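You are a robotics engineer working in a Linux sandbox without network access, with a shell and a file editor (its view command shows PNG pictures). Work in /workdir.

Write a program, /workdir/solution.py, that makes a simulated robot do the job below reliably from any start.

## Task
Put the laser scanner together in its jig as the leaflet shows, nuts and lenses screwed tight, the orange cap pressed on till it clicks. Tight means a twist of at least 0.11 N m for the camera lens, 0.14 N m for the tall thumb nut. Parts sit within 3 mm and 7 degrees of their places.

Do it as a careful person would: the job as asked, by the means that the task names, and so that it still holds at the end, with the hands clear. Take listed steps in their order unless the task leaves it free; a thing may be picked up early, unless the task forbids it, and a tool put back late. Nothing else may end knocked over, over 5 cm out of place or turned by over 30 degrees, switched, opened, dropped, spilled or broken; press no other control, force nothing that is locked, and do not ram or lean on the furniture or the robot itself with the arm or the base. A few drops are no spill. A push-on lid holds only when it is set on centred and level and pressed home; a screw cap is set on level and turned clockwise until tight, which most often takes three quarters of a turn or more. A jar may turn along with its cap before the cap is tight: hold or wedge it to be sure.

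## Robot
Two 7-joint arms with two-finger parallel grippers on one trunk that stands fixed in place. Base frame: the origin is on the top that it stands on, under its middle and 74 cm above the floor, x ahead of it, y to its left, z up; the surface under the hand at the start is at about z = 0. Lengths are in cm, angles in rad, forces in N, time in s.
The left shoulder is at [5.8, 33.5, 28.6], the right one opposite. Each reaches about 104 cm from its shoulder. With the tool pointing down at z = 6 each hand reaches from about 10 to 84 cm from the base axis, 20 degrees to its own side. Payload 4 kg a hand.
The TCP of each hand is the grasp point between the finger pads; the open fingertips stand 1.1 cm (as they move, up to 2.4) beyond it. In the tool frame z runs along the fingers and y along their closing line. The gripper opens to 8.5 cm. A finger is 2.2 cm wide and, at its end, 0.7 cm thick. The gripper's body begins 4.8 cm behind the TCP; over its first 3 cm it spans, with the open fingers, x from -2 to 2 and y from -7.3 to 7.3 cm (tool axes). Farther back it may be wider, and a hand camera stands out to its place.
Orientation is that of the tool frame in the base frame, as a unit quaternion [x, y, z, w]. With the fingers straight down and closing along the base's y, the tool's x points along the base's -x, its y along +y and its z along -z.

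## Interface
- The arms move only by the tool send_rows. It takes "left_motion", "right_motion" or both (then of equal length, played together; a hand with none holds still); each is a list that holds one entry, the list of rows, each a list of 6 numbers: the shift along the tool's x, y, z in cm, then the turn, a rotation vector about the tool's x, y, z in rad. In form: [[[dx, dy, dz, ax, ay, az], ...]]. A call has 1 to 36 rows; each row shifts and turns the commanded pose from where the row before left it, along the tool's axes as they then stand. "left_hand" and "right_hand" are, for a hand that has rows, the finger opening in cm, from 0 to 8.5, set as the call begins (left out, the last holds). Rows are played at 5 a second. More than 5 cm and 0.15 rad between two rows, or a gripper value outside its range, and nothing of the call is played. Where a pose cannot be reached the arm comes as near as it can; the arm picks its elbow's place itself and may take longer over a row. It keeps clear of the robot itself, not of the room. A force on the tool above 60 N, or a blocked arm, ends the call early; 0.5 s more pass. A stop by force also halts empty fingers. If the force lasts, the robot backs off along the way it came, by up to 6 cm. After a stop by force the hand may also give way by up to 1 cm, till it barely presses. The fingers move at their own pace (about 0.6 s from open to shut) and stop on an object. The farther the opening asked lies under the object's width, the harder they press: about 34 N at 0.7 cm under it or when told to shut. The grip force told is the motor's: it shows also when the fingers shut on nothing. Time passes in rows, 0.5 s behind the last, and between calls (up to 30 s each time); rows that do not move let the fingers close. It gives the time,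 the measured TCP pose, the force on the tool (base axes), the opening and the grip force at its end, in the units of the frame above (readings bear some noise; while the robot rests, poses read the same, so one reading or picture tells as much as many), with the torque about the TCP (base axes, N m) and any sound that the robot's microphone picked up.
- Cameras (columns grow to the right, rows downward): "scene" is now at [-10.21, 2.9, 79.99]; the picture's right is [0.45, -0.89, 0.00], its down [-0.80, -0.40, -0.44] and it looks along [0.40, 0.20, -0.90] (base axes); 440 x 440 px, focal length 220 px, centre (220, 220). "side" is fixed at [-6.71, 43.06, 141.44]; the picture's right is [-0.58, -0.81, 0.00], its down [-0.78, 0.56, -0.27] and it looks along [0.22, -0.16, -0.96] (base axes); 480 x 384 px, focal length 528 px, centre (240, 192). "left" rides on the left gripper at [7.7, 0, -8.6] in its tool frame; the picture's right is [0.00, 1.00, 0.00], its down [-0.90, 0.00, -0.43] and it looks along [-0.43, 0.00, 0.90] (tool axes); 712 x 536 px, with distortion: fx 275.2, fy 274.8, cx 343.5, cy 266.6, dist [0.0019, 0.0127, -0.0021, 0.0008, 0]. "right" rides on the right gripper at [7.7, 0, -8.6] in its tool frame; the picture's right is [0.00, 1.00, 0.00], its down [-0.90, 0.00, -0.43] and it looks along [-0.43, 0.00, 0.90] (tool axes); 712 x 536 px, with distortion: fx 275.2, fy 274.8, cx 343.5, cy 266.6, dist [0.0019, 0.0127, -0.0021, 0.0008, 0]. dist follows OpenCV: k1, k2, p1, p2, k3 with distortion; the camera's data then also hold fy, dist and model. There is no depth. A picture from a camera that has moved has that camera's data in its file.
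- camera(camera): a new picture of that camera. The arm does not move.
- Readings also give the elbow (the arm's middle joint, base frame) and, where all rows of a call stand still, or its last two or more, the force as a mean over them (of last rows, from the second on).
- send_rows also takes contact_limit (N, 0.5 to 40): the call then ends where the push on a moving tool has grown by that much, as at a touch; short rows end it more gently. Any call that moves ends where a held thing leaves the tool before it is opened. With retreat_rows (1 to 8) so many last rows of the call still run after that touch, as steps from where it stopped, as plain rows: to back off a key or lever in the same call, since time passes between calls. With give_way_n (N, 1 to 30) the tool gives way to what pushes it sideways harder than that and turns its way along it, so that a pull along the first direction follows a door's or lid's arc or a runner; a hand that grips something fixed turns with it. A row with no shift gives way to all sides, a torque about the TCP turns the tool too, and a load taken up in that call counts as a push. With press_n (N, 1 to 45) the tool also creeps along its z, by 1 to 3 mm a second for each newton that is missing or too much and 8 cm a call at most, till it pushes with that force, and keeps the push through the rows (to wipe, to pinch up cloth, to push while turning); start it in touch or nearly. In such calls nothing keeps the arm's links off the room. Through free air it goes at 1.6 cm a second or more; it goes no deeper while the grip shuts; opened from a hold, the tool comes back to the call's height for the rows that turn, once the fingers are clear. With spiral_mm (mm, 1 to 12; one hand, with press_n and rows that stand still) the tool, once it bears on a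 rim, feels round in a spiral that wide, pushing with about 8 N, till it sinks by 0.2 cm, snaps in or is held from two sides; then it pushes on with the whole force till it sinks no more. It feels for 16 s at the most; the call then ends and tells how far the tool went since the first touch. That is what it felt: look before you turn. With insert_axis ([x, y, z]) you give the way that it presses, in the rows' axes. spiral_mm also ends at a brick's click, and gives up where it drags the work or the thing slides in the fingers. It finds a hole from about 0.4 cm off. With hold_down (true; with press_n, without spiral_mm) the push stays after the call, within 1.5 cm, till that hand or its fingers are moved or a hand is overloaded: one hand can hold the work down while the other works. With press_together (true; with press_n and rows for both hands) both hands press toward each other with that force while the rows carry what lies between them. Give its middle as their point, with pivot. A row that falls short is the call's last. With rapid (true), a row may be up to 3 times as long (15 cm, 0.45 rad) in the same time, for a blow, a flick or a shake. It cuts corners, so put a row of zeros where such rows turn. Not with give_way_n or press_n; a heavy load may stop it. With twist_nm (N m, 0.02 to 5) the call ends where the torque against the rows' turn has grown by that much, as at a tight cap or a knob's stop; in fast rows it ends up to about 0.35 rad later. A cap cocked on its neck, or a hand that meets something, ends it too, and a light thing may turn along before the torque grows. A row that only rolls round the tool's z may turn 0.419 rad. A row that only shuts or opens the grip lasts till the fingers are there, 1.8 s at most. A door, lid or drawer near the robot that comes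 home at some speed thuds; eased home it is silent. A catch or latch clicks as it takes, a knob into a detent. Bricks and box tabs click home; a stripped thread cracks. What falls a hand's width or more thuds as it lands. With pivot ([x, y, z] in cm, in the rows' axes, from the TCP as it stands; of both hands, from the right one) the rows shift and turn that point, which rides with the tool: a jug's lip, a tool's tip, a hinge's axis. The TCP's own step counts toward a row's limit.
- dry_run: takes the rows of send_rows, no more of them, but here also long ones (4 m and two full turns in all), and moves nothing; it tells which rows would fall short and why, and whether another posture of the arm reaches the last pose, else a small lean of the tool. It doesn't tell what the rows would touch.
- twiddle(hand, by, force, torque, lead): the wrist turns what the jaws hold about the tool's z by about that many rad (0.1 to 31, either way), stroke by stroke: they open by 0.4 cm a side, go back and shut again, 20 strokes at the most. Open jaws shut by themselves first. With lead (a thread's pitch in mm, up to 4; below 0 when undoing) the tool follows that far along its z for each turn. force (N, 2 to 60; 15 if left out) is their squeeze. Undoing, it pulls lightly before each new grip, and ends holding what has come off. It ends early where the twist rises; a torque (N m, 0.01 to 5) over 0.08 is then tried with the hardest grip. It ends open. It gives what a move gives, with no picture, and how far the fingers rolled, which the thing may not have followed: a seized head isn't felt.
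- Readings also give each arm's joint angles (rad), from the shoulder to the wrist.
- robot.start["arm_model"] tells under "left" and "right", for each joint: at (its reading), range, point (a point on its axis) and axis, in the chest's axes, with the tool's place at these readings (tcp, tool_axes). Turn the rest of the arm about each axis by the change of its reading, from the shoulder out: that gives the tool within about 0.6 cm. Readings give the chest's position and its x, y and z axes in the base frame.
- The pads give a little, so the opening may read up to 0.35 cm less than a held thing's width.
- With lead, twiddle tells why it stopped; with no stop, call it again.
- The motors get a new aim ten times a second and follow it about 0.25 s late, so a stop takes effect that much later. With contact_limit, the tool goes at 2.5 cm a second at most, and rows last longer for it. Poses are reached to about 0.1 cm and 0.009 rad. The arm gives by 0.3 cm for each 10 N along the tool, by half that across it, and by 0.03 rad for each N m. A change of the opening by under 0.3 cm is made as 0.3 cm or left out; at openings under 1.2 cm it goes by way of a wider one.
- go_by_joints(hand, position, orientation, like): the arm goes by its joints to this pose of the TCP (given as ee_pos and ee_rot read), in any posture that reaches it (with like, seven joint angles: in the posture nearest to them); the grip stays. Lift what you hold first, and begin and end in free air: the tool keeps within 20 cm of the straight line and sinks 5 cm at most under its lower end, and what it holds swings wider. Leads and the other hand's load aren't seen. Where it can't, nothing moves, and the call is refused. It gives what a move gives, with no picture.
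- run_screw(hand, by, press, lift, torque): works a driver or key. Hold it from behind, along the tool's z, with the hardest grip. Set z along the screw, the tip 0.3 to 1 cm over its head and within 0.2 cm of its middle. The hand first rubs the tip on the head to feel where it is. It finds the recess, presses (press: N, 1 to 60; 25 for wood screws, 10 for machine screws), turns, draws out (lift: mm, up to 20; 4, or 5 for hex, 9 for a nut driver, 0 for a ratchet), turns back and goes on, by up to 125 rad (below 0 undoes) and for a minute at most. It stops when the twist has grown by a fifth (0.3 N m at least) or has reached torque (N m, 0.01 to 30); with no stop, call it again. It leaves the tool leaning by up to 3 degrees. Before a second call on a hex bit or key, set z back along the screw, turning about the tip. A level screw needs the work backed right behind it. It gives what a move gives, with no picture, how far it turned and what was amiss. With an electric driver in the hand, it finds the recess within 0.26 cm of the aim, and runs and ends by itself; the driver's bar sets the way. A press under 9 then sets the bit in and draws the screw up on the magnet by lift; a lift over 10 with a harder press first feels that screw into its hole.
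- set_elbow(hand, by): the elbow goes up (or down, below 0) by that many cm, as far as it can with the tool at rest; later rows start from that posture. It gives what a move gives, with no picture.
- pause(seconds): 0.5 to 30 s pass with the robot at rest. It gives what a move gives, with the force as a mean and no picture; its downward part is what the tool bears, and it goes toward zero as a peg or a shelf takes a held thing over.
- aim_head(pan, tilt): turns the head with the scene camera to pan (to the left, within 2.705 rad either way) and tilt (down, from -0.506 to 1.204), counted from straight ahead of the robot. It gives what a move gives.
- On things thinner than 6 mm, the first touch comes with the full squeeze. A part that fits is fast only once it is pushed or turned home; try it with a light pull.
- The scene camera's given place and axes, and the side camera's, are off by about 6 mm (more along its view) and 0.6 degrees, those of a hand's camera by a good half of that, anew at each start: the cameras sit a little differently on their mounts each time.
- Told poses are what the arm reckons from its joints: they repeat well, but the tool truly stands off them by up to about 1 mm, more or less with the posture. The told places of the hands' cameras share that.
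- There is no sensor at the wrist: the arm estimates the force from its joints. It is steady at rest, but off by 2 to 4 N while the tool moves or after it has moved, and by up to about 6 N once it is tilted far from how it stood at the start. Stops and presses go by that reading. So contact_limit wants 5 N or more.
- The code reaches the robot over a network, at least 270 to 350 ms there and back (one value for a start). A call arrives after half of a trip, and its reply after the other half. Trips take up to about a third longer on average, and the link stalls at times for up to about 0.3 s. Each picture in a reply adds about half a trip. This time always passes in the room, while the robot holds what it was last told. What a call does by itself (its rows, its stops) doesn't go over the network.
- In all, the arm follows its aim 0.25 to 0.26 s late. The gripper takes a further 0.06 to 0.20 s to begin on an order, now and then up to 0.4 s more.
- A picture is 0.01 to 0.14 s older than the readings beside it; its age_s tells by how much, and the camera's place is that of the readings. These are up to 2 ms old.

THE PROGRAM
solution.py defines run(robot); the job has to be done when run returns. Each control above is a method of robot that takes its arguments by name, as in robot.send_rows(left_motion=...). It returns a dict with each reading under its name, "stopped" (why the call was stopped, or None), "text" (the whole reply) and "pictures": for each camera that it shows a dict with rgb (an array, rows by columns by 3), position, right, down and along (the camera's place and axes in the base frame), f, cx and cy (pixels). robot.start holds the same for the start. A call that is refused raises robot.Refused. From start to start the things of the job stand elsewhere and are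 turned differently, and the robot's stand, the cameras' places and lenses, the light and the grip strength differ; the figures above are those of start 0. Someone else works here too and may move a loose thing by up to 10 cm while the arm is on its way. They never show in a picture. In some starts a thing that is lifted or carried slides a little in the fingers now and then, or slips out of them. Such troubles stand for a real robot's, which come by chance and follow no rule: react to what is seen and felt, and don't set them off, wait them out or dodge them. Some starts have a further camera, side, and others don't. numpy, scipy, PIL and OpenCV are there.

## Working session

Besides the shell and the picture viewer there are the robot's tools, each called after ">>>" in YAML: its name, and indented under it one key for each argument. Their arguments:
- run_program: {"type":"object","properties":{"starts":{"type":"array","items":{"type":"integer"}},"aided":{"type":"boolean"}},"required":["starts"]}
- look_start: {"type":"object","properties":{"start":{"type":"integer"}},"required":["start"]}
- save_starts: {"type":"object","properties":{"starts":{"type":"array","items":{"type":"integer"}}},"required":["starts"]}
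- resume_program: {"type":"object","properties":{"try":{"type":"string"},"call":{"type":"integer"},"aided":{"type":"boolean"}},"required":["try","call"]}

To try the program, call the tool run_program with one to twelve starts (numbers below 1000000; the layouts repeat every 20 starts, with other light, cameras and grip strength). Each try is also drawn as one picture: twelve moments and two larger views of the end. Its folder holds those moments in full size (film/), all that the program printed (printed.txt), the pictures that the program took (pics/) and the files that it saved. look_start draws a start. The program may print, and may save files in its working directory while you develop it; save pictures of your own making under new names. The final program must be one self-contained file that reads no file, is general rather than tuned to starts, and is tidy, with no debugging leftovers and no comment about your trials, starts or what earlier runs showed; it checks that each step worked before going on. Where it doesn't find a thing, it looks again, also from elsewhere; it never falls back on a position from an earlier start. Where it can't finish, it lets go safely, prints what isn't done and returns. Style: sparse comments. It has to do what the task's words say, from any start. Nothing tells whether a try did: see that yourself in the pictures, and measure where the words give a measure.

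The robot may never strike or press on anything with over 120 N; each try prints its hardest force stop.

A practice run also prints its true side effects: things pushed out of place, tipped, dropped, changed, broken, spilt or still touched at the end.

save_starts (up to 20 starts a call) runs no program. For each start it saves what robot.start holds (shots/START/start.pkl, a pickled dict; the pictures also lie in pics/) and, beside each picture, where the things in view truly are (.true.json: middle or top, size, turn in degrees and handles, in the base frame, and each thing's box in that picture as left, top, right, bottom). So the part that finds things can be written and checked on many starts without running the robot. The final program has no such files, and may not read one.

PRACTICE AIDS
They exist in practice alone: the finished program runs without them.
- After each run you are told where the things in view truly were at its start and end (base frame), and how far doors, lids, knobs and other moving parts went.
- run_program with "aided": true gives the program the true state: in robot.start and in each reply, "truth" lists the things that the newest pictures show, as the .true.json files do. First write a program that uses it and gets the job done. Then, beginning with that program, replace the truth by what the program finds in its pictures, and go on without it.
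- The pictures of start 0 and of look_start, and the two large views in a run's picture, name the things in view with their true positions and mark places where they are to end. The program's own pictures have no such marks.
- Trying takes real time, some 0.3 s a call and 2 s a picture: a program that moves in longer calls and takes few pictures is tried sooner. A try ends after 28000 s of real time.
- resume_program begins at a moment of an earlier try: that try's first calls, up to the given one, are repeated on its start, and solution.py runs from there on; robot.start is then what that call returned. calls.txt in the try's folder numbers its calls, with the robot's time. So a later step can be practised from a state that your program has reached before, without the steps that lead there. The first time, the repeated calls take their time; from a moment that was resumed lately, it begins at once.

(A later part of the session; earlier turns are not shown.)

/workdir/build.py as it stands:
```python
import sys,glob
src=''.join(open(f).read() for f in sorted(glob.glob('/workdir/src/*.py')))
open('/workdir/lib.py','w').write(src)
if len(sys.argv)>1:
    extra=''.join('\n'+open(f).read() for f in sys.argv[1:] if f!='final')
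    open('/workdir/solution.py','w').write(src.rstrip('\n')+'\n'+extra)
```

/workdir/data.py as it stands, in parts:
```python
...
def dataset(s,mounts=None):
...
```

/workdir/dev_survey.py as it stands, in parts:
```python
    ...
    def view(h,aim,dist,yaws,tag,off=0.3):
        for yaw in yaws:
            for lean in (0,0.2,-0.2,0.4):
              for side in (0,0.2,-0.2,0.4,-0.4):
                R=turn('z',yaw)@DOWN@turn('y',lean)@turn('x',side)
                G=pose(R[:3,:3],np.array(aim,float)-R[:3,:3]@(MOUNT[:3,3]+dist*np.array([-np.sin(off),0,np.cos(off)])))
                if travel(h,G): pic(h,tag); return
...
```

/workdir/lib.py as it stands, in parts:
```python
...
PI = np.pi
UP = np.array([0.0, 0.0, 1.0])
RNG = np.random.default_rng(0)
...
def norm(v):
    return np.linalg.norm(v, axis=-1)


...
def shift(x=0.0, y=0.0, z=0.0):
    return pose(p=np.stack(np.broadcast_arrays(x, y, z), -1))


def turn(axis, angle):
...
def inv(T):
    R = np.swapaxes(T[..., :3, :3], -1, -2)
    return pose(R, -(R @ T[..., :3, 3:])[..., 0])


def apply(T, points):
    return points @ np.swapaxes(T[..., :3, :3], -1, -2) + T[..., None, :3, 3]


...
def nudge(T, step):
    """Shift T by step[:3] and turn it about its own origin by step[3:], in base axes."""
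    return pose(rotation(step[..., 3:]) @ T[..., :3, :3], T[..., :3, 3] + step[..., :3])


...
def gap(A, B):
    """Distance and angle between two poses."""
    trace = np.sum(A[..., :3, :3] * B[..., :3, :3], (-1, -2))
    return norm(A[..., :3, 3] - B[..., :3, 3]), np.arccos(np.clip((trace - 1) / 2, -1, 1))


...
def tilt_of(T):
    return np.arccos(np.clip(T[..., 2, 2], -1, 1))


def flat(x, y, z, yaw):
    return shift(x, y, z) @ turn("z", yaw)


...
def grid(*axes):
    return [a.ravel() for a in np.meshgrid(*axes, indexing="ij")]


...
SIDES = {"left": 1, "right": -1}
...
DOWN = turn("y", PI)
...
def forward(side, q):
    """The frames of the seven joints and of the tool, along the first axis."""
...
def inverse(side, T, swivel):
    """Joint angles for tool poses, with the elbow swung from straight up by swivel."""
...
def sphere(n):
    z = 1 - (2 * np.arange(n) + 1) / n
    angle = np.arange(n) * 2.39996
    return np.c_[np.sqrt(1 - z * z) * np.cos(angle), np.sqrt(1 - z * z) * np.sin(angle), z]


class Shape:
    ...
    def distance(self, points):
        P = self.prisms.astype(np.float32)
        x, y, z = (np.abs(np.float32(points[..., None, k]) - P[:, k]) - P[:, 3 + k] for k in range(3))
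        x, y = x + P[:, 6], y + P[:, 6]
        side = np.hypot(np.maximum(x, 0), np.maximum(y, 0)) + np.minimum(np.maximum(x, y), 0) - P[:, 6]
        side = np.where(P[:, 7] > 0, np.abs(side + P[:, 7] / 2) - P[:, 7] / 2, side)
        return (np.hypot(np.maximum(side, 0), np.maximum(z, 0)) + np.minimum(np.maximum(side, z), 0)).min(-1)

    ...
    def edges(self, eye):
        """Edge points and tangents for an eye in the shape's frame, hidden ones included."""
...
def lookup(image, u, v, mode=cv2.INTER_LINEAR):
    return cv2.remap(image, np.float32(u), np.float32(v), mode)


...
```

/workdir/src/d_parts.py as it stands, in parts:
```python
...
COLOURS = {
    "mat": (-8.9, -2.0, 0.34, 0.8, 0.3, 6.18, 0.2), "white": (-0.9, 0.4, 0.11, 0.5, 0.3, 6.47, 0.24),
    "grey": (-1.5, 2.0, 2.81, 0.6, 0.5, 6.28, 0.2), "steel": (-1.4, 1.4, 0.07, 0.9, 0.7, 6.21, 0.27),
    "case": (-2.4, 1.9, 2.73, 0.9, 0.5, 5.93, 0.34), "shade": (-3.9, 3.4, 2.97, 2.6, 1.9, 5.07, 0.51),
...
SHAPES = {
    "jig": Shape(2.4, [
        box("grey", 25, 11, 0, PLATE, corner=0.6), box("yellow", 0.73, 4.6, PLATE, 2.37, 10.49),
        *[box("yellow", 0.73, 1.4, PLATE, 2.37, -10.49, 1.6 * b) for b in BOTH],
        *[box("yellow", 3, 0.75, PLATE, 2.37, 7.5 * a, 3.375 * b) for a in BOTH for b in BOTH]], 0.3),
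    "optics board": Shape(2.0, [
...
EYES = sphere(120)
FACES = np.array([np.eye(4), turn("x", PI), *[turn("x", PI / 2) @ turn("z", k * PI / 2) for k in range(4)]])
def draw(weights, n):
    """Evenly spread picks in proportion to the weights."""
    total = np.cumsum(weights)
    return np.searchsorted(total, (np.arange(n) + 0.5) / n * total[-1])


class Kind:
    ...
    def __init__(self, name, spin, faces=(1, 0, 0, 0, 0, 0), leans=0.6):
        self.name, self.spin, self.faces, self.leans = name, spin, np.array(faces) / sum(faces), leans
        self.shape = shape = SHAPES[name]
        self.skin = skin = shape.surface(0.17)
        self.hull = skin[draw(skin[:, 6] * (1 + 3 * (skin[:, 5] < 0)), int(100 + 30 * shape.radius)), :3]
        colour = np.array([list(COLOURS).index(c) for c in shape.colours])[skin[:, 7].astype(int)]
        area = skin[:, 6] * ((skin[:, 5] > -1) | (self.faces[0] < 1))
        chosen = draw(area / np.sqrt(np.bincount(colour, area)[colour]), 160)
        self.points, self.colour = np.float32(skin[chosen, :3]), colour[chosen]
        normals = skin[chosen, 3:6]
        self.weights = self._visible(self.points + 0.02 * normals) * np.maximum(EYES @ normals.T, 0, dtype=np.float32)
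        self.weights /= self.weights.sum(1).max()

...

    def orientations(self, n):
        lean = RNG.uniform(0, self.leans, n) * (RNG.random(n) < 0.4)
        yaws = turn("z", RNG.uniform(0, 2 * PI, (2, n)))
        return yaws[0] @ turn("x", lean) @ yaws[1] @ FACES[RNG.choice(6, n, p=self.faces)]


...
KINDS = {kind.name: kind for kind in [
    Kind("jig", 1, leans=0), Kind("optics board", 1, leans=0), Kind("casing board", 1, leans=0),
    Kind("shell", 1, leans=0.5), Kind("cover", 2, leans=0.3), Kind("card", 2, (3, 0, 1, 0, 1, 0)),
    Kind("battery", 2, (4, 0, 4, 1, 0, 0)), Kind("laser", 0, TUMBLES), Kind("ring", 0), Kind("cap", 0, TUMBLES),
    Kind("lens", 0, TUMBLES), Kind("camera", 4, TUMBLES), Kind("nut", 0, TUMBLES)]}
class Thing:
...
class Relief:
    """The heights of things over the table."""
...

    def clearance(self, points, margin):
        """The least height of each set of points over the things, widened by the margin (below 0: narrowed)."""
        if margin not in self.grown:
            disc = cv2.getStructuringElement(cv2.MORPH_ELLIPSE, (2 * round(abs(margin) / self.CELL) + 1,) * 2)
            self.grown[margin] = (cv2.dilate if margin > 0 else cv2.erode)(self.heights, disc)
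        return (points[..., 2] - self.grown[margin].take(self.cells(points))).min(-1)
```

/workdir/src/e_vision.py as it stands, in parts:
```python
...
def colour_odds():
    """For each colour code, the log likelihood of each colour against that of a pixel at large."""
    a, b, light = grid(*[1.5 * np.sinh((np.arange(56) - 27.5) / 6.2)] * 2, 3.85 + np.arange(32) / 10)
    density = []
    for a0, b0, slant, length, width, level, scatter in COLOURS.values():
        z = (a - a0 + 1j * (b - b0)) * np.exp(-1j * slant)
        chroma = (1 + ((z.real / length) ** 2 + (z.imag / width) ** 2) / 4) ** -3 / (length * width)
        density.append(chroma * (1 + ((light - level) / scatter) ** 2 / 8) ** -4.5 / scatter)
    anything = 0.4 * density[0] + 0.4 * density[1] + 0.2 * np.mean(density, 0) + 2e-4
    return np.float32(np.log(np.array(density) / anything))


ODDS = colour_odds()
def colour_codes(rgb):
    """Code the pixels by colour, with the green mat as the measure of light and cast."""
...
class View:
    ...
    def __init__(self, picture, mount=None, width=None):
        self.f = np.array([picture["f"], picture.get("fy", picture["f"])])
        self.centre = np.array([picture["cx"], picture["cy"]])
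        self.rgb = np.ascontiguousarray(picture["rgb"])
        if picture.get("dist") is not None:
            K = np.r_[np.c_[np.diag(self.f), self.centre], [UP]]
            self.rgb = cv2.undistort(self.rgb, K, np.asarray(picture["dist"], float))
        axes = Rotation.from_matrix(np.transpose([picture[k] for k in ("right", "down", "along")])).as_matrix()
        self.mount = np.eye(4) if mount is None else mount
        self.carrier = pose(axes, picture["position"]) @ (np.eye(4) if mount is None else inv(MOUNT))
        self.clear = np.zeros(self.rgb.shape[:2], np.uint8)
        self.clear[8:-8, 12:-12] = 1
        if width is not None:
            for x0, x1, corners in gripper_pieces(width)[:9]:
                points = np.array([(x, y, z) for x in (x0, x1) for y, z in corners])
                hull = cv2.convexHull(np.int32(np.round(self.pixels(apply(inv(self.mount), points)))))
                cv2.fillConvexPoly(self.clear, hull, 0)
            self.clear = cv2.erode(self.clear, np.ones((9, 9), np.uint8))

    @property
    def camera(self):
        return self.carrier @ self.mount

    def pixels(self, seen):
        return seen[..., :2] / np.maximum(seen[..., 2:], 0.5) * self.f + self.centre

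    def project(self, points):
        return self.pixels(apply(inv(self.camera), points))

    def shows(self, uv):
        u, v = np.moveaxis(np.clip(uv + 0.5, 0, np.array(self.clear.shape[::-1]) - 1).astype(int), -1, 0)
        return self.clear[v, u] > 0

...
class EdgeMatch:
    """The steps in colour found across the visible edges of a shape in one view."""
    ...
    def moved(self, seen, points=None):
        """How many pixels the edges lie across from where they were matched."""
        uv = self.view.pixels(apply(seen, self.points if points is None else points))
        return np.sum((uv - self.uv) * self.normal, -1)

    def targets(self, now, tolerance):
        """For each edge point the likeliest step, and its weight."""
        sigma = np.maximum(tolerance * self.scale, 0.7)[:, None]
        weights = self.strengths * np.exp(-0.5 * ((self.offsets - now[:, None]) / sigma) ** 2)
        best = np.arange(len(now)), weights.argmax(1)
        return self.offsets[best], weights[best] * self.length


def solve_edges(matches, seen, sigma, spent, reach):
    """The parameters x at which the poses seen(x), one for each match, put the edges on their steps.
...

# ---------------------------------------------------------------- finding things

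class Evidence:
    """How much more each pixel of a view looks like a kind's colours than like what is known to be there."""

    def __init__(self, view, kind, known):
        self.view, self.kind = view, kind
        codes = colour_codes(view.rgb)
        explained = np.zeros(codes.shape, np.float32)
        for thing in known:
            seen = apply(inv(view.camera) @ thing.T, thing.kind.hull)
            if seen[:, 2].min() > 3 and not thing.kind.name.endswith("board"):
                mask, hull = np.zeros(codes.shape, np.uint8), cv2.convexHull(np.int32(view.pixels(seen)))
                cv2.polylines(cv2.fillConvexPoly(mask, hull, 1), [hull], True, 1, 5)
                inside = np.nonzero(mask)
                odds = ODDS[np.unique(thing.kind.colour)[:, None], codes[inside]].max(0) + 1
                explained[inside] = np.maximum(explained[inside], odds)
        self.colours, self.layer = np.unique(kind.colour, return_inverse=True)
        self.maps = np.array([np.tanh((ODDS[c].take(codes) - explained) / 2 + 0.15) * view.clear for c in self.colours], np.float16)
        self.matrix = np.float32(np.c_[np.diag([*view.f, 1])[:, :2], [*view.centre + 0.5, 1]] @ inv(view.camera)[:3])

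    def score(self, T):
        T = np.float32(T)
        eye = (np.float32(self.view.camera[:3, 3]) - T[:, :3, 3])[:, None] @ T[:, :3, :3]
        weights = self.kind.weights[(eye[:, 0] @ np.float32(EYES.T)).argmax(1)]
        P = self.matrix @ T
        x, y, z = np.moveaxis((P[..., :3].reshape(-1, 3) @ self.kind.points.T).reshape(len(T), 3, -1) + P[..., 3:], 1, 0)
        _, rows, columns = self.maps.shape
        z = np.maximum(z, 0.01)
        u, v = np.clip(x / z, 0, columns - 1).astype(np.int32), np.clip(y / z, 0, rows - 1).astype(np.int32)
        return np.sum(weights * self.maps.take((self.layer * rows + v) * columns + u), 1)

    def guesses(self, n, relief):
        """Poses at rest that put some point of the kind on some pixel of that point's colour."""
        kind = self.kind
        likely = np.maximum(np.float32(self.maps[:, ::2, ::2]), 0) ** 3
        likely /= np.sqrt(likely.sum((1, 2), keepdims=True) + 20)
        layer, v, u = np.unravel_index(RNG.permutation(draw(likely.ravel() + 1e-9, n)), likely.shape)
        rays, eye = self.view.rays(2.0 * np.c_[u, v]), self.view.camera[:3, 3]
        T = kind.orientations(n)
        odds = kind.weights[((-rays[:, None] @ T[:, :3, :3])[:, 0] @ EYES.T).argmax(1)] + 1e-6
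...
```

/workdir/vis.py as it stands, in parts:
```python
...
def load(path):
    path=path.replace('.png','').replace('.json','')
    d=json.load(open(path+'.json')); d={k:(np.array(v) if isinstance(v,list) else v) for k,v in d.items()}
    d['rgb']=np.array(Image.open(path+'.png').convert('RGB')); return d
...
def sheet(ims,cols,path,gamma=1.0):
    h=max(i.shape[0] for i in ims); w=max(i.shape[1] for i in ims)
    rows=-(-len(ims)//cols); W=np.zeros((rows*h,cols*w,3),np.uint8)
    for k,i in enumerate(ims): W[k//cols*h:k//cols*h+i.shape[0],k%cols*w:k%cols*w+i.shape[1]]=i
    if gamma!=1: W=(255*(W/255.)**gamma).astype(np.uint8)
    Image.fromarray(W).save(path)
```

View /workdir/v/a.png

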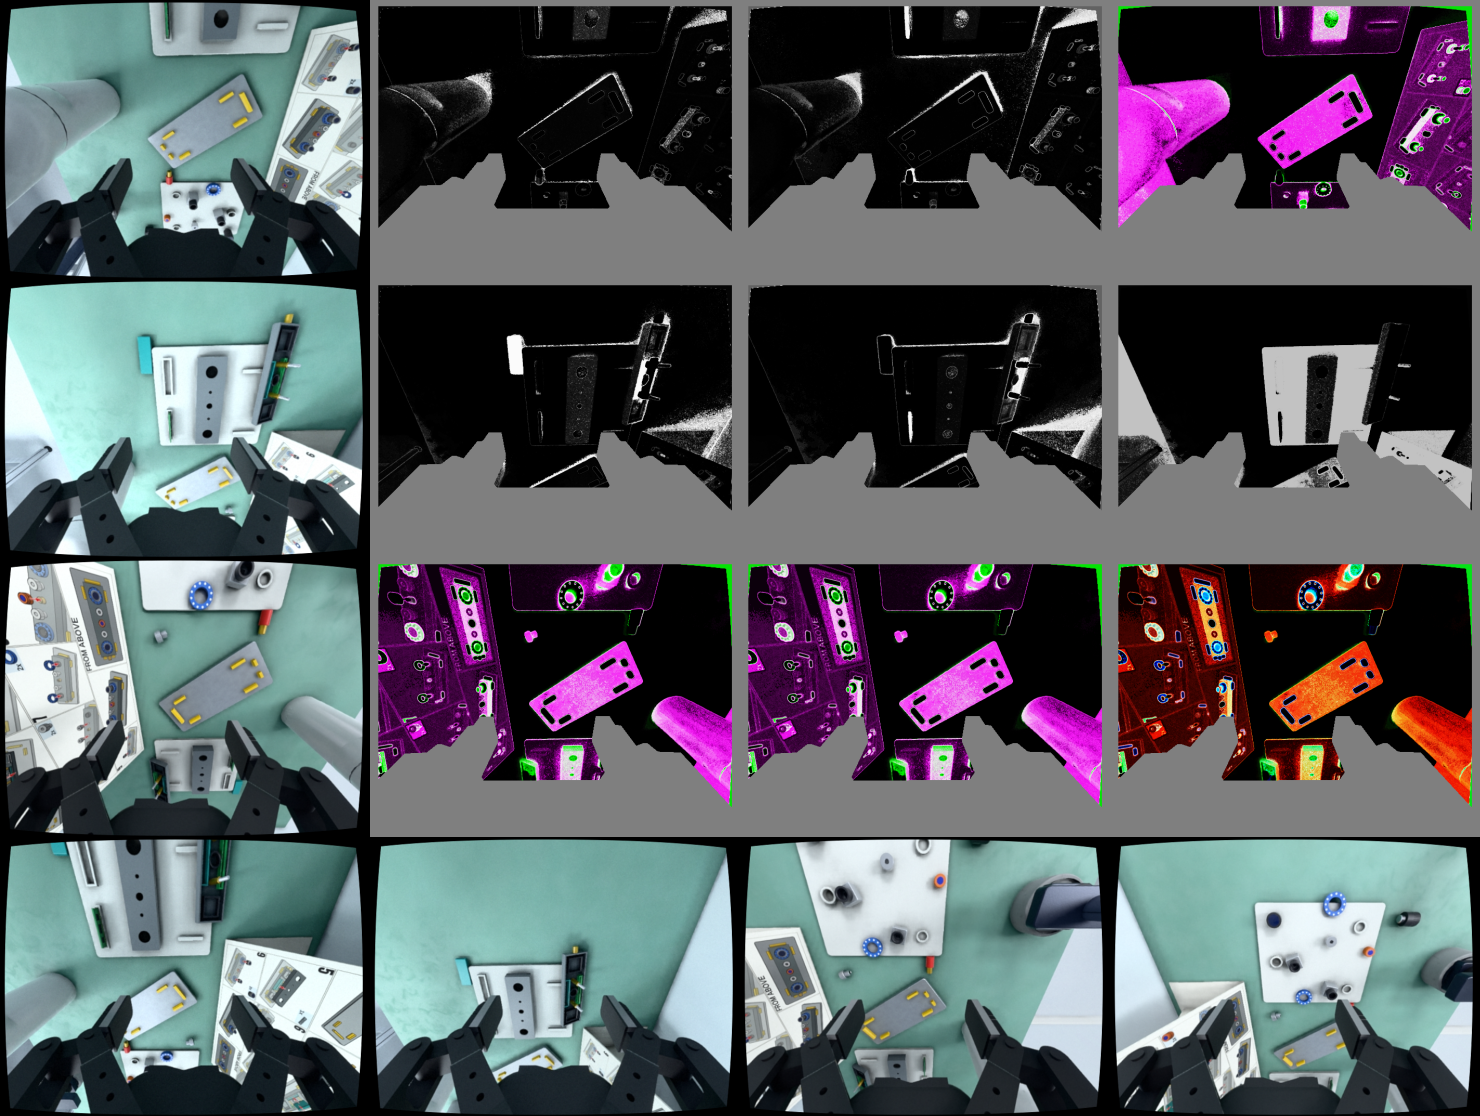

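```bash
cd /workdir && python - <<'EOF'
s=open('src/d_parts.py').read()
s=s.replace('''"mat": (-8.9, -2.0, 0.34, 0.8, 0.3, 6.18, 0.2), "white": (-0.9, 0.4, 0.11, 0.5, 0.3, 6.47, 0.24),
''','''"mat": (-8.9, -2.0, 0.34, 0.8, 0.3, 6.18, 0.2), "dim mat": (-12.5, -2.8, 0.25, 3.0, 0.7, 5.5, 0.45),
    "white": (-0.9, 0.4, 0.11, 0.5, 0.3, 6.47, 0.24),
''')
s=s.replace('''        self.shape = shape = SHAPES[name]
''','''        self.shape = shape = SHAPES[name]
        self.alikes = turn("z", np.linspace(0, 2 * PI, spin or 1, endpoint=False))
        if name == "battery":
            self.alikes = np.r_[self.alikes, self.alikes @ FACES[1]]
''')
s=s.replace('''    def orientations(self, n):''','''    def gap(self, A, B):
        """Distance and angle between poses, where turns that look alike count for nothing."""
        if not self.spin:
            return gap(A, B)[0], np.arccos(np.clip(np.sum(A[..., :3, 2] * B[..., :3, 2], -1), -1, 1))
        return gap(A, B)[0], np.min([gap(A, B @ S)[1] for S in self.alikes], 0)

    def orientations(self, n):''')
s=s.replace('''    def clearance(self, points, margin):''','''    def hover(self, kind, T):
        """How far poses of a kind are above resting."""
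        T = np.float32(T)
        points = (T[:, :3, :3].reshape(-1, 3) @ np.float32(kind.hull.T)).reshape(len(T), 3, -1) + T[:, :3, 3:]
        return self.clearance(np.swapaxes(points, 1, 2), -0.2)

    def clearance(self, points, margin):''')
open('src/d_parts.py','w').write(s)
s=open('src/e_vision.py').read()
s=s.replace("anything = 0.4 * density[0] + 0.4 * density[1] + 0.2 * np.mean(density, 0) + 2e-4","anything = 0.3 * density[0] + 0.15 * density[1] + 0.35 * density[2] + 0.2 * np.mean(density, 0) + 2e-4")
s=s.replace('''        if picture.get("dist") is not None:
            K = np.r_[np.c_[np.diag(self.f), self.centre], [UP]]
            self.rgb = cv2.undistort(self.rgb, K, np.asarray(picture["dist"], float))
''','''        self.clear = np.ones(self.rgb.shape[:2], np.uint8)
        if picture.get("dist") is not None:
            K = np.r_[np.c_[np.diag(self.f), self.centre], [UP]]
            self.rgb, self.clear = (cv2.undistort(a, K, np.asarray(picture["dist"], float)) for a in (self.rgb, self.clear))
''').replace('''        self.clear = np.zeros(self.rgb.shape[:2], np.uint8)
        self.clear[8:-8, 12:-12] = 1
''','').replace('''                points = np.array([(x, y, z) for x in (x0, x1) for y, z in corners])
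                hull = cv2.convexHull(np.int32(np.round(self.pixels(apply(inv(self.mount), points)))))
                cv2.fillConvexPoly(self.clear, hull, 0)
            self.clear = cv2.erode(self.clear, np.ones((9, 9), np.uint8))
''','''                self.hide(apply(self.carrier, np.array([(x, y, z) for x in (x0, x1) for y, z in corners])))
        self.clear = cv2.erode(self.clear, np.ones((9, 9), np.uint8), borderValue=0)
        self.codes = colour_codes(self.rgb)

    def silhouette(self, points):
        """The pixels of the convex body with these corners."""
        seen = apply(inv(self.camera), points)
        before, behind = seen[seen[:, 2] > 1], seen[seen[:, 2] <= 1, None]
        cuts = behind + (before - behind) * (1 - behind[..., 2:]) / (before - behind)[..., 2:]
        mask = np.zeros_like(self.clear)
        if len(before):
            corners = np.int32(np.round(self.pixels(np.r_[before, cuts.reshape(-1, 3)])))
            cv2.fillConvexPoly(mask, cv2.convexHull(corners), 1)
        return mask

    def hide(self, points):
        self.clear[self.silhouette(points) > 0] = 0
''')
i=s.index("# ---------------------------------------------------------------- finding things")
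s=s[:i]+'''# ---------------------------------------------------------------- finding things

class Evidence:
    """How much more each pixel of a view looks like a kind's colours than like what is known to be there."""

    def __init__(self, view, kind, known):
        self.view, self.kind = view, kind
        explained = np.zeros(view.codes.shape, np.float32)
        for thing in known:
            if not thing.kind.name.endswith("board"):
                inside = np.nonzero(cv2.dilate(view.silhouette(apply(thing.T, thing.kind.hull)), np.ones((5, 5))))
                odds = ODDS[np.unique(thing.kind.colour)[:, None], view.codes[inside]].max(0) + 1
                explained[inside] = np.maximum(explained[inside], odds)
        colours, self.layer = np.unique(kind.colour, return_inverse=True)
        odds = ODDS[colours]
        if kind.name.endswith("board"):
            odds = np.maximum(3 * odds, -4 * np.exp(ODDS[:2].max(0) - 1))
        self.maps = np.int8([np.tanh((row.take(view.codes) - explained) / 2 + 0.15) * 120 for row in odds]) | 1
        self.maps *= view.clear > 0
        K = np.r_[np.c_[np.diag(view.f), view.centre + 0.5], [UP]]
        self.matrix = np.float32(K @ inv(view.camera)[:3])

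    def score(self, T):
        """For each pose the evidence under it, and the share of it that is in sight."""
        T = np.float32(T)
        eye = (np.float32(self.view.camera[:3, 3]) - T[:, :3, 3])[:, None] @ T[:, :3, :3]
        weights = self.kind.weights[(eye[:, 0] @ np.float32(EYES.T)).argmax(1)]
        P = self.matrix @ T
        x, y, z = np.moveaxis((P[..., :3].reshape(-1, 3) @ self.kind.points.T).reshape(len(T), 3, -1) + P[..., 3:], 1, 0)
        _, rows, columns = self.maps.shape
        z = np.maximum(z, 0.01)
        u, v = np.clip(x / z, 0, columns - 1).astype(np.int32), np.clip(y / z, 0, rows - 1).astype(np.int32)
        values = self.maps.take((np.int32(self.layer * rows) + v) * columns + u)
        return np.array([np.sum(weights * values, 1) / 120, np.sum(weights * (values != 0), 1) / weights.sum(1)])

    def guesses(self, n, relief):
        """Poses at rest that put some point of the kind on some pixel of that point's colour."""
        kind = self.kind
        likely = np.maximum(self.maps[:, ::2, ::2] / np.float32(120), 0) ** 3
        likely /= np.sqrt(likely.sum((1, 2), keepdims=True) + 20)
        layer, v, u = np.unravel_index(draw(likely.ravel() + 1e-9, n), likely.shape)
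        rays, eye = self.view.rays(2.0 * np.c_[u, v]), self.view.camera[:3, 3]
        T = kind.orientations(n)
        odds = kind.weights[((-rays[:, None] @ T[:, :3, :3])[:, 0] @ EYES.T).argmax(1)] + 1e-6
        point = kind.points[(odds * (self.layer == layer[:, None]) * RNG.random(odds.shape)).argmax(1)]
        offset = (T[:, :3, :3] @ point[..., None])[..., 0]
        T[:, 2, 3] = kind.shape.height / 2 + 0.4
        for _ in range(2):
            reach = (T[:, 2, 3] + offset[:, 2] - eye[2]) / np.minimum(rays[:, 2], -0.1)
            T[:, :2, 3] = (eye + reach[:, None] * rays - offset)[:, :2]
            T[:, 2, 3] -= relief.hover(kind, T)
        return T


def distinct(kind, T, scores, places, turns):
    """The best poses at so many places, with up to so many different turns at each."""
    kept, order = [], np.argsort(-scores)
    while len(order) and places:
        here = norm(T[order, :3, 3] - T[order[0], :3, 3]) < 1.2 + kind.shape.radius / 3
        local, order, places = order[here], order[~here], places - 1
        for _ in range(turns):
            if len(local):
                kept.append(local[0])
                local = local[kind.gap(T[local], T[local[0]])[1] > 0.6]
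    return T[kept]


def refine(kind, views, T, others=(), sigma=(0.4, 0.4, 0.4, 0.3, 0.3, 0.3), reaches=(0.3, 0.15, 0.08)):
    """Fit a pose to the edges in the views. Returns it with the share of its edges that are borne out."""
    sigma, spent = np.array(sigma), np.zeros(6)
    views = [view for view in views if view.shows(view.project(apply(T, kind.hull))).any()]
    others = [(other.kind.shape, other.T) for other in others
              if other.kind.shape.distance(apply(inv(other.T) @ T, kind.hull[::4])).min() < 3]
    for reach in reaches:
        matches = [EdgeMatch(view, kind.shape, T, reach, others) for view in views]
        step = solve_edges(matches, lambda x: [inv(view.camera) @ nudge(T, x) for view in views], sigma, spent, reach)
        T, spent = nudge(T, step), spent + step
    found = sum(m.targets(m.moved(inv(m.view.camera) @ T), 0.03)[1].sum() for m in matches)
    return T, found / (sum(m.length.sum() for m in matches) + 10)


def search(kind, views, known, allowed, count):
    """Look for a kind by its colours, then by its edges. Returns merits and poses, the best first."""
    relief, evidence = Relief(known), [Evidence(view, kind, known) for view in views]

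    def score(T):
        total, sight = sum(e.score(T) for e in evidence)
        afloat = np.maximum(np.abs(relief.hover(kind, T)) - 0.3, 0)
        return total / (sight + 1) - 0.3 * afloat - 10 * ~allowed(T[:, :3, 3])

    T, size = np.concatenate([e.guesses(5000 // len(views), relief) for e in evidence]), kind.shape.radius
    scores = score(T)
    for stage, reach in enumerate(np.geomspace(0.3 + size / 6, 0.08, 10)):
        T = distinct(kind, T, scores, count + max(14 - 2 * stage, 3), 5)
        spread = reach * np.array([1, 1, 0.4, *[min(1 / size, 2 / kind.shape.height) * (kind.leans > 0)] * 2, 1 / size])
        steps = RNG.normal(size=(1200 // len(T), len(T), 6)) * spread
        steps *= RNG.random(steps.shape) < 0.6
        steps[0] = 0
        tries = nudge(np.tile(T, (len(steps), 1, 1)), steps.reshape(-1, 6))
        scores = score(tries).reshape(len(steps), -1)
        T, scores = tries[scores.argmax(0) * len(T) + np.arange(len(T))], scores.max(0)
    good = scores > 0.25 * scores.max()
    found = []
    for start in distinct(kind, T[good], scores[good], count + 3, 3):
        T, support = refine(kind, views, start, known, sigma=(0.4, 0.4, 0.4, 0.3, 0.3, 0.3) if kind.leans else (1, 1, 0.01, 1e-4, 1e-4, 0.3))
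        found.append((max(score(T[None])[0], 0) ** 0.5 * support, support, T))
    return sorted(found, key=lambda entry: -entry[0])
'''
open('src/e_vision.py','w').write(s)
EOF
python build.py
cat > t12.py <<'EOF'
from data import *
import sys,time
def truthpose(name,t):
    return flat(*t['centre'],np.radians(t['yaw']))@(shift(0.7) if name=='shell' else np.eye(4))
BALL=sphere(14)
def masked(s):
    V,T,M,(xf,yr,yl)=dataset(s)
    park={'left':flat(min(36,xf-30),yl-20,25,PI+0.3)@DOWN,'right':flat(34,min(yr+12,-42),25,PI)@DOWN}
    lf=T.get('leaflet')
    for v in V:
        v.clear&=v.silhouette(np.transpose(grid([0,xf],[yr-1,yl],[0,3.])))
        if lf: x,y,_=lf[0]['centre']; v.hide(np.array([[x+a,y+b,c] for b in(-22,22) for a,c in((-10.5,0),(10,0),(4,27))]))
        v.hide(np.r_[BALL*8+[0,0,0],BALL*8+[0,0,60]]); v.hide(np.r_[BALL*6+[3,33,26],BALL*6+[3,-33,26]])
        for h in SIDES:
            q=np.array(v.shot['q']) if h==v.side else inverse(h,park[h],0.)
            F=forward(h,q)[:,:3,3]; J=[F[0]-[0,0,17],F[1],F[3]]+([F[5],F[7]] if h!=v.side else [])
            for a,b in zip(J,J[1:]): v.hide(np.r_[BALL*6+a,BALL*6+b] if b is not J[-1] or h==v.side else np.r_[BALL*9+a,BALL*9+b])
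    return V,T,M,(xf,yr,yl)
def test(s,names,verbose=True):
    V,T,M,tab=masked(s); known=[]; out=[]
    for name,kind in KINDS.items():
        ts=T.get(name,[])
        if name not in names:
            known+=[Thing(kind,truthpose(name,t)) for t in ts if t['tilt']<10]; continue
        vs=[v for v in V if v.tag=='survey']
        t0=time.time()
        R=search(kind,vs,known,lambda p:(p[:,0]<tab[0]-12)&(p[:,0]>0),len(ts)); t1=time.time()
        txt=[]; got=[]; bad=False
        for mer,sup,X in R:
            if all(norm(g.place-X[:3,3])>2 for g in got) and len(got)<=len(ts):
                d=[norm(truthpose(name,t)[:3,3]-X[:3,3]) for t in ts] or [99]; k=int(np.argmin(d))
                tl=np.degrees(tilt_of(X)); tl=min(tl,180-tl) if name=='battery' else tl
                if len(got)<len(ts) and (d[k]>0.45 or abs(tl-ts[k]['tilt'])>9): bad=True
                txt.append(f'[{mer:.2f} {sup:.2f} d{d[k]:.1f} {tl:.0f}/{ts[k]["tilt"] if ts else 0}]'); got.append(Thing(kind,X))
        bad|=len(got)<len(ts)
        print('BAD' if bad else 'ok ',s,name[:7],f'{t1-t0:.1f}s',*txt,flush=True)
        known+=got[:len(ts)]
    return V,known
if __name__=='__main__':
    for s in eval(sys.argv[1]): test(s,sys.argv[2].split(',') if len(sys.argv)>2 else list(KINDS))
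EOF
export OPENBLAS_NUM_THREADS=1; (python t12.py "range(0,10)" > o1.txt 2>&1 & python t12.py "range(10,20)" > o2.txt 2>&1; wait); cat o1.txt o2.txt | grep -v "^ok"; grep -E "^... 12 " o2.txt
```

```text
BAD 0 optics  0.8s [0.28 0.38 d0.6 0/0] [0.27 0.46 d59.8 0/0]
BAD 0 battery 0.3s [0.29 0.49 d0.2 10/0] [0.06 0.25 d2.6 82/0]
BAD 0 camera 0.6s [0.32 0.50 d0.2 4/0] [0.08 0.14 d51.0 77/0] [0.06 0.10 d46.4 102/0]
BAD 0 nut 0.7s [0.35 0.49 d0.2 3/0] [0.14 0.21 d18.4 91/0] [0.10 0.15 d41.9 102/180]
BAD 1 optics  0.8s [0.26 0.41 d55.8 0/0] [0.25 0.34 d0.8 0/0]
BAD 1 casing  0.8s [0.13 0.18 d56.8 0/0] [0.12 0.21 d2.0 0/0]
BAD 1 camera 0.6s [0.40 0.63 d0.2 2/0] [0.10 0.16 d42.2 161/0] [0.09 0.14 d40.3 165/0]
BAD 2 card 0.3s [0.26 0.61 d0.2 12/0]
BAD 2 camera 0.6s [0.38 0.55 d0.1 25/22] [0.10 0.16 d53.4 100/22] [0.09 0.14 d56.3 96/22]
BAD 2 nut 0.7s [0.42 0.62 d0.2 2/0] [0.24 0.35 d5.8 167/0] [0.06 0.09 d45.1 2/0]
BAD 3 card 0.4s [0.24 0.64 d0.5 11/0] [0.08 0.34 d3.0 55/0]
BAD 3 lens 0.6s [0.52 0.67 d0.3 2/0] [0.22 0.49 d14.4 18/0] [0.18 0.34 d19.9 73/0]
BAD 3 camera 0.6s [0.37 0.56 d0.2 29/21] [0.09 0.14 d66.5 147/0] [0.05 0.09 d67.1 106/0]
BAD 4 battery 0.4s [0.28 0.48 d0.8 2/0] [0.07 0.23 d3.2 76/0]
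BAD 4 cap 0.3s [0.33 0.51 d0.1 147/90]
BAD 4 lens 0.7s [0.45 0.61 d0.3 1/0] [0.24 0.54 d0.1 87/90] [0.12 0.22 d15.3 81/0] [0.11 0.26 d15.4 89/0]
BAD 4 camera 0.7s [0.31 0.48 d0.2 0/0] [0.07 0.10 d41.1 156/0] [0.05 0.09 d45.3 30/0]
BAD 4 nut 0.6s [0.40 0.59 d0.2 2/0] [0.09 0.14 d28.5 73/0] [0.08 0.13 d33.3 90/0]
BAD 5 optics  0.7s [0.31 0.50 d56.1 0/0] [0.26 0.36 d0.1 0/0]
BAD 5 casing  0.9s [0.26 0.36 d56.0 0/0] [0.12 0.24 d1.9 0/0]
BAD 5 nut 0.6s [0.48 0.70 d0.1 2/0] [0.08 0.12 d49.7 85/0] [0.08 0.11 d47.6 91/0]
BAD 6 card 0.3s [0.30 0.70 d0.6 7/0]
BAD 6 lens 0.6s [0.51 0.67 d0.2 2/0] [0.16 0.26 d9.1 95/0] [0.14 0.23 d26.5 109/0]
BAD 6 camera 0.6s [0.32 0.46 d0.3 27/19] [0.07 0.15 d65.1 108/0] [0.06 0.10 d16.2 111/0]
BAD 6 nut 0.5s [0.37 0.48 d0.3 2/0] [0.08 0.11 d18.8 55/90] [0.05 0.07 d23.5 31/90]
BAD 8 optics  0.6s [0.30 0.45 d59.5 0/0] [0.29 0.40 d0.2 0/0]
BAD 8 casing  0.9s [0.29 0.40 d59.4 0/0] [0.10 0.17 d1.7 0/0]
BAD 8 battery 0.4s [0.40 0.65 d0.4 10/0] [0.12 0.25 d2.3 81/0]
BAD 8 lens 0.5s [0.57 0.77 d0.3 1/0] [0.20 0.39 d0.6 153/90] [0.17 0.34 d21.3 76/0]
BAD 8 camera 0.5s [0.28 0.48 d0.3 7/0] [0.08 0.13 d46.7 159/0] [0.08 0.12 d44.3 155/0]
BAD 8 nut 0.6s [0.37 0.52 d0.4 19/0] [0.19 0.27 d29.6 6/0] [0.10 0.15 d33.1 95/0]
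BAD 9 casing  1.0s [0.14 0.23 d61.0 0/0] [0.13 0.23 d0.6 0/0]
BAD 9 shell 0.7s [0.21 0.36 d1.1 15/0] [0.07 0.21 d4.0 1/0]
BAD 9 card 0.4s [0.19 0.42 d0.8 11/0]
BAD 9 ring 0.4s [0.46 0.69 d0.1 3/0] [0.34 0.66 d0.2 13/0]
BAD 9 cap 0.4s [0.06 0.33 d1.7 68/0]
BAD 9 lens 1.0s [0.22 0.37 d0.6 2/0] [0.16 0.35 d11.9 91/0] [0.16 0.42 d16.6 57/0]
BAD 9 camera 0.6s [0.06 0.09 d31.5 165/0] [0.05 0.07 d33.8 93/0] [0.03 0.04 d35.3 76/0]
BAD 9 nut 0.8s [0.05 0.07 d58.2 21/4] [0.03 0.05 d55.6 136/4] [0.02 0.04 d56.7 111/4]
BAD 10 optics  0.7s [0.34 0.50 d56.1 0/0] [0.21 0.28 d0.3 0/0]
BAD 10 casing  1.0s [0.25 0.33 d55.9 0/0] [0.12 0.18 d1.3 0/0]
BAD 10 camera 0.7s [0.33 0.51 d0.2 0/0] [0.10 0.15 d53.0 158/0] [0.08 0.11 d7.9 111/90]
BAD 10 nut 0.7s [0.40 0.53 d0.3 1/0] [0.11 0.14 d30.7 76/0] [0.07 0.09 d33.0 68/0]
BAD 11 casing  0.9s [0.25 0.41 d0.5 0/0] [0.11 0.15 d57.0 0/0]
BAD 11 camera 0.6s [0.30 0.45 d0.1 21/22] [0.09 0.18 d60.9 108/22] [0.08 0.11 d26.1 158/0]
BAD 12 card 0.3s [0.17 0.57 d0.4 10/0]
BAD 12 lens 0.6s [0.54 0.75 d0.4 4/0] [0.21 0.39 d9.7 9/0] [0.20 0.37 d20.9 29/0]
BAD 12 camera 0.6s [0.33 0.46 d0.2 4/0] [0.08 0.11 d34.7 110/0] [0.06 0.09 d37.9 80/0]
BAD 12 nut 0.6s [0.43 0.57 d0.1 4/0] [0.06 0.09 d42.1 91/90] [0.05 0.09 d40.6 82/90]
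BAD 13 camera 0.6s [0.39 0.57 d0.2 3/0] [0.12 0.19 d59.4 127/0] [0.07 0.11 d10.9 99/0]
BAD 13 nut 0.5s [0.19 0.28 d13.2 166/180] [0.10 0.15 d22.2 49/180] [0.08 0.10 d17.5 169/180]
BAD 14 camera 0.6s [0.43 0.61 d0.0 1/0] [0.09 0.14 d27.0 164/0] [0.07 0.11 d61.1 169/0]
BAD 14 nut 0.6s [0.54 0.68 d0.1 3/0] [0.27 0.38 d20.2 28/0] [0.14 0.21 d53.5 107/180]
BAD 15 shell 0.8s [0.16 0.35 d1.7 23/11] [0.02 0.07 d51.0 35/11]
BAD 15 nut 0.6s [0.12 0.15 d62.3 83/0] [0.10 0.13 d64.5 81/0] [0.05 0.07 d64.4 90/0]
BAD 16 shell 0.5s [0.17 0.34 d0.5 5/18] [0.02 0.09 d90.9 17/18]
BAD 16 nut 0.6s [0.46 0.59 d0.2 1/0] [0.10 0.14 d46.7 76/0] [0.09 0.13 d44.6 91/0]
BAD 17 lens 0.6s [0.50 0.69 d0.1 1/0] [0.34 0.55 d14.4 21/0] [0.26 0.46 d19.2 20/0]
BAD 17 camera 0.5s [0.31 0.56 d0.1 3/0] [0.07 0.10 d65.6 166/0] [0.05 0.09 d63.7 93/0]
BAD 17 nut 0.6s [0.53 0.69 d0.2 5/0] [0.11 0.18 d50.9 96/0] [0.11 0.17 d26.9 43/0]
BAD 18 battery 0.3s [0.29 0.54 d0.5 87/0]
BAD 18 nut 0.5s [0.46 0.60 d0.1 2/0] [0.11 0.15 d55.6 77/0] [0.09 0.12 d53.3 15/0]
BAD 19 battery 0.3s [0.25 0.53 d1.0 14/0] [0.20 0.48 d2.8 78/0]
BAD 19 nut 0.7s [0.33 0.46 d0.3 20/0] [0.14 0.20 d57.4 64/90] [0.10 0.14 d55.1 93/90]
ok  12 jig 0.5s [0.40 0.59 d0.1 0/0]
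ok  12 optics  0.7s [0.51 0.71 d0.2 0/0] [0.24 0.37 d56.0 0/0]
ok  12 casing  0.8s [0.19 0.31 d0.2 0/0] [0.14 0.22 d2.0 0/0]
ok  12 shell 0.5s [0.32 0.49 d0.3 21/25]
ok  12 cover 0.3s [0.55 0.69 d0.2 1/0]
BAD 12 card 0.3s [0.17 0.57 d0.4 10/0]
ok  12 battery 0.3s [0.47 0.68 d0.1 87/90] [0.13 0.30 d2.5 16/90]
ok  12 laser 0.3s [0.49 0.63 d0.1 94/90]
ok  12 ring 0.3s [0.62 0.71 d0.1 1/0] [0.50 0.68 d0.1 2/0]
ok  12 cap 0.3s [0.63 0.75 d0.1 2/0]
BAD 12 lens 0.6s [0.54 0.75 d0.4 4/0] [0.21 0.39 d9.7 9/0] [0.20 0.37 d20.9 29/0]
BAD 12 camera 0.6s [0.33 0.46 d0.2 4/0] [0.08 0.11 d34.7 110/0] [0.06 0.09 d37.9 80/0]
BAD 12 nut 0.6s [0.43 0.57 d0.1 4/0] [0.06 0.09 d42.1 91/90] [0.05 0.09 d40.6 82/90]
```

```bash
cd /workdir && cat > t13.py <<'EOF'
from t12 import *
s=int(sys.argv[1]); name=sys.argv[2]
V,T,M,tab=masked(s); kind=KINDS[name]; known=[]
for n,k in KINDS.items():
    if n==name: break
    known+=[Thing(k,truthpose(n,t)) for t in T.get(n,[]) if t['tilt']<10]
vs=[v for v in V if v.tag=='survey']
R=search(kind,vs,known,lambda p:(p[:,0]<tab[0]-12)&(p[:,0]>0),2)
ims=[]
for v in vs:
    im=v.rgb.copy(); im[v.clear==0]//=3
    e=Evidence(v,kind,known); m=np.float32(e.maps); m=np.uint8(127+np.stack([m[k%len(m)] for k in range(3)],-1))
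    for a in(im,m):
        for r in R: cv2.circle(a,tuple(np.int32(np.clip(v.project(r[2][None,:3,3])[0],-1e4,1e4))),18,(255,0,0),2)
        for t in T[name]: cv2.circle(a,tuple(np.int32(np.clip(v.project(np.array([t['centre']]))[0],-1e4,1e4))),24,(255,255,0),2)
        ims.append(cv2.resize(a[:420],None,fx=.52,fy=.52,interpolation=cv2.INTER_AREA))
vis.sheet(ims,4,'v/a.png')
EOF
python t13.py 14 camera
```

```text
(no output)
```

View /workdir/v/a.png

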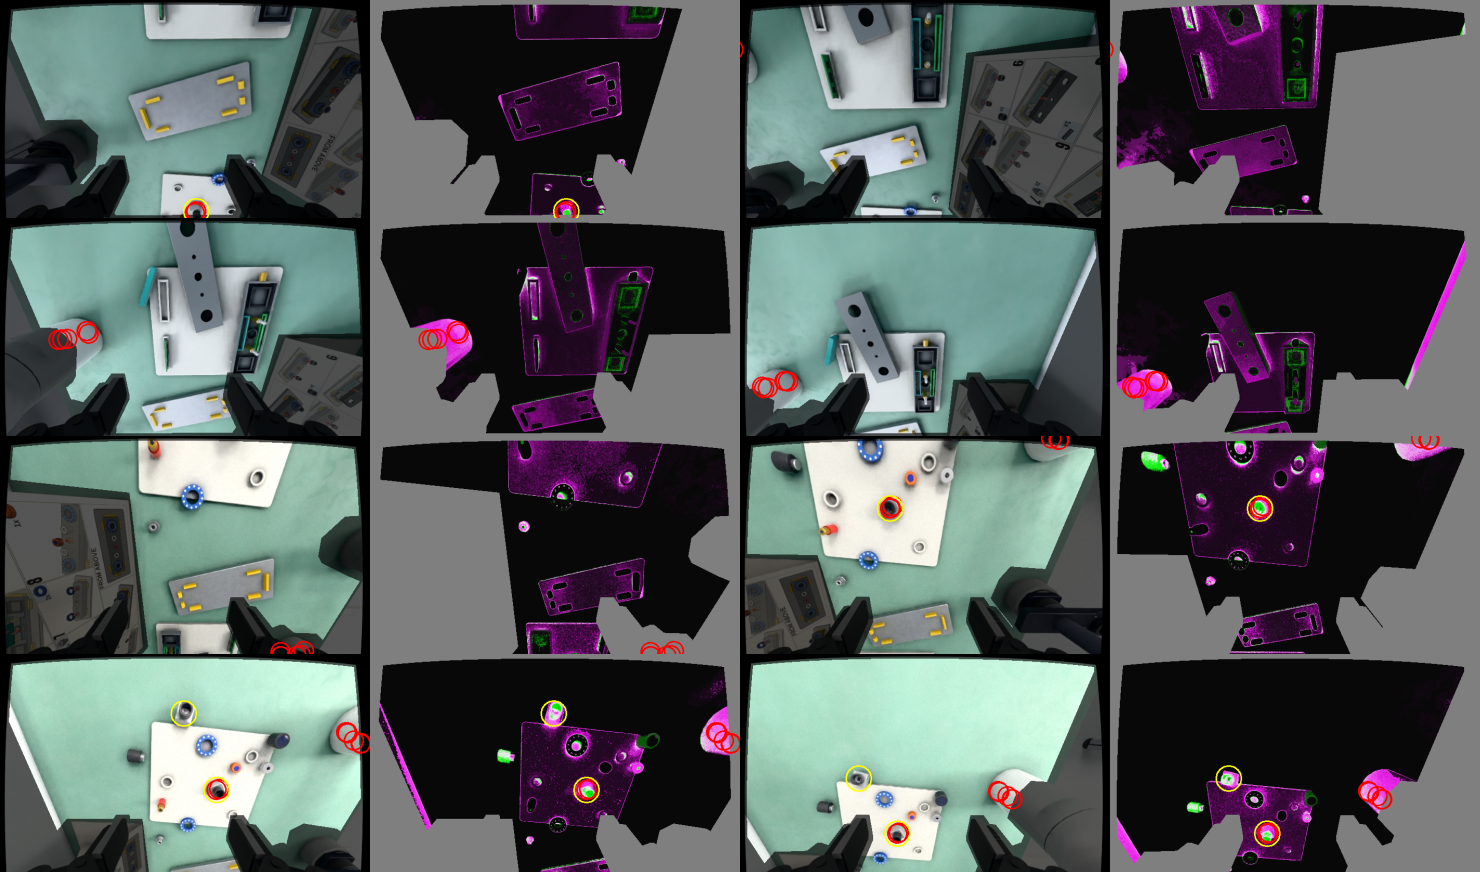

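```bash
cd /workdir && cat > t14.py <<'EOF'
from data import *
ims=[]
for s in (14,12,3,7):
    V,T,M,tab=dataset(s)
    X,Y=np.meshgrid(np.arange(30,-15,-0.25),np.arange(50,-50,-0.25),indexing='ij'); P=np.stack([X,Y,0*X],-1)
    mat=np.zeros(X.shape); seen=np.zeros(X.shape)
    for v in V:
        uv=v.project(P); ok=v.shows(uv)&(apply(inv(v.camera),P)[...,2]>3)
        m=lookup(np.float32(ODDS[:2].max(0)[v.codes]>0),uv[...,0],uv[...,1])*ok; mat+=m; seen+=ok
    im=np.dstack([np.uint8(np.minimum(mat,2)*120),np.uint8(np.minimum(mat,1)*200),np.uint8(seen>0)*90])
    for x in range(-10,30,5):
        for y in range(-45,50,5): cv2.circle(im,(int((50-y)*4),int((30-x)*4)),1 if x and y else 2,(255,0,0),-1)
    ims.append(cv2.resize(im,None,fx=1.8,fy=1.8))
p=vis.load('shots/14/pics/000_scene'); ims.append(p['rgb'])
import glob
for f in sorted(glob.glob('shots/*/pics/000_side.png'))[:1]: ims.append(vis.load(f)['rgb'])
vis.sheet(ims,2,'v/a.png')
EOF
python t14.py
```

```text
(no output)
```

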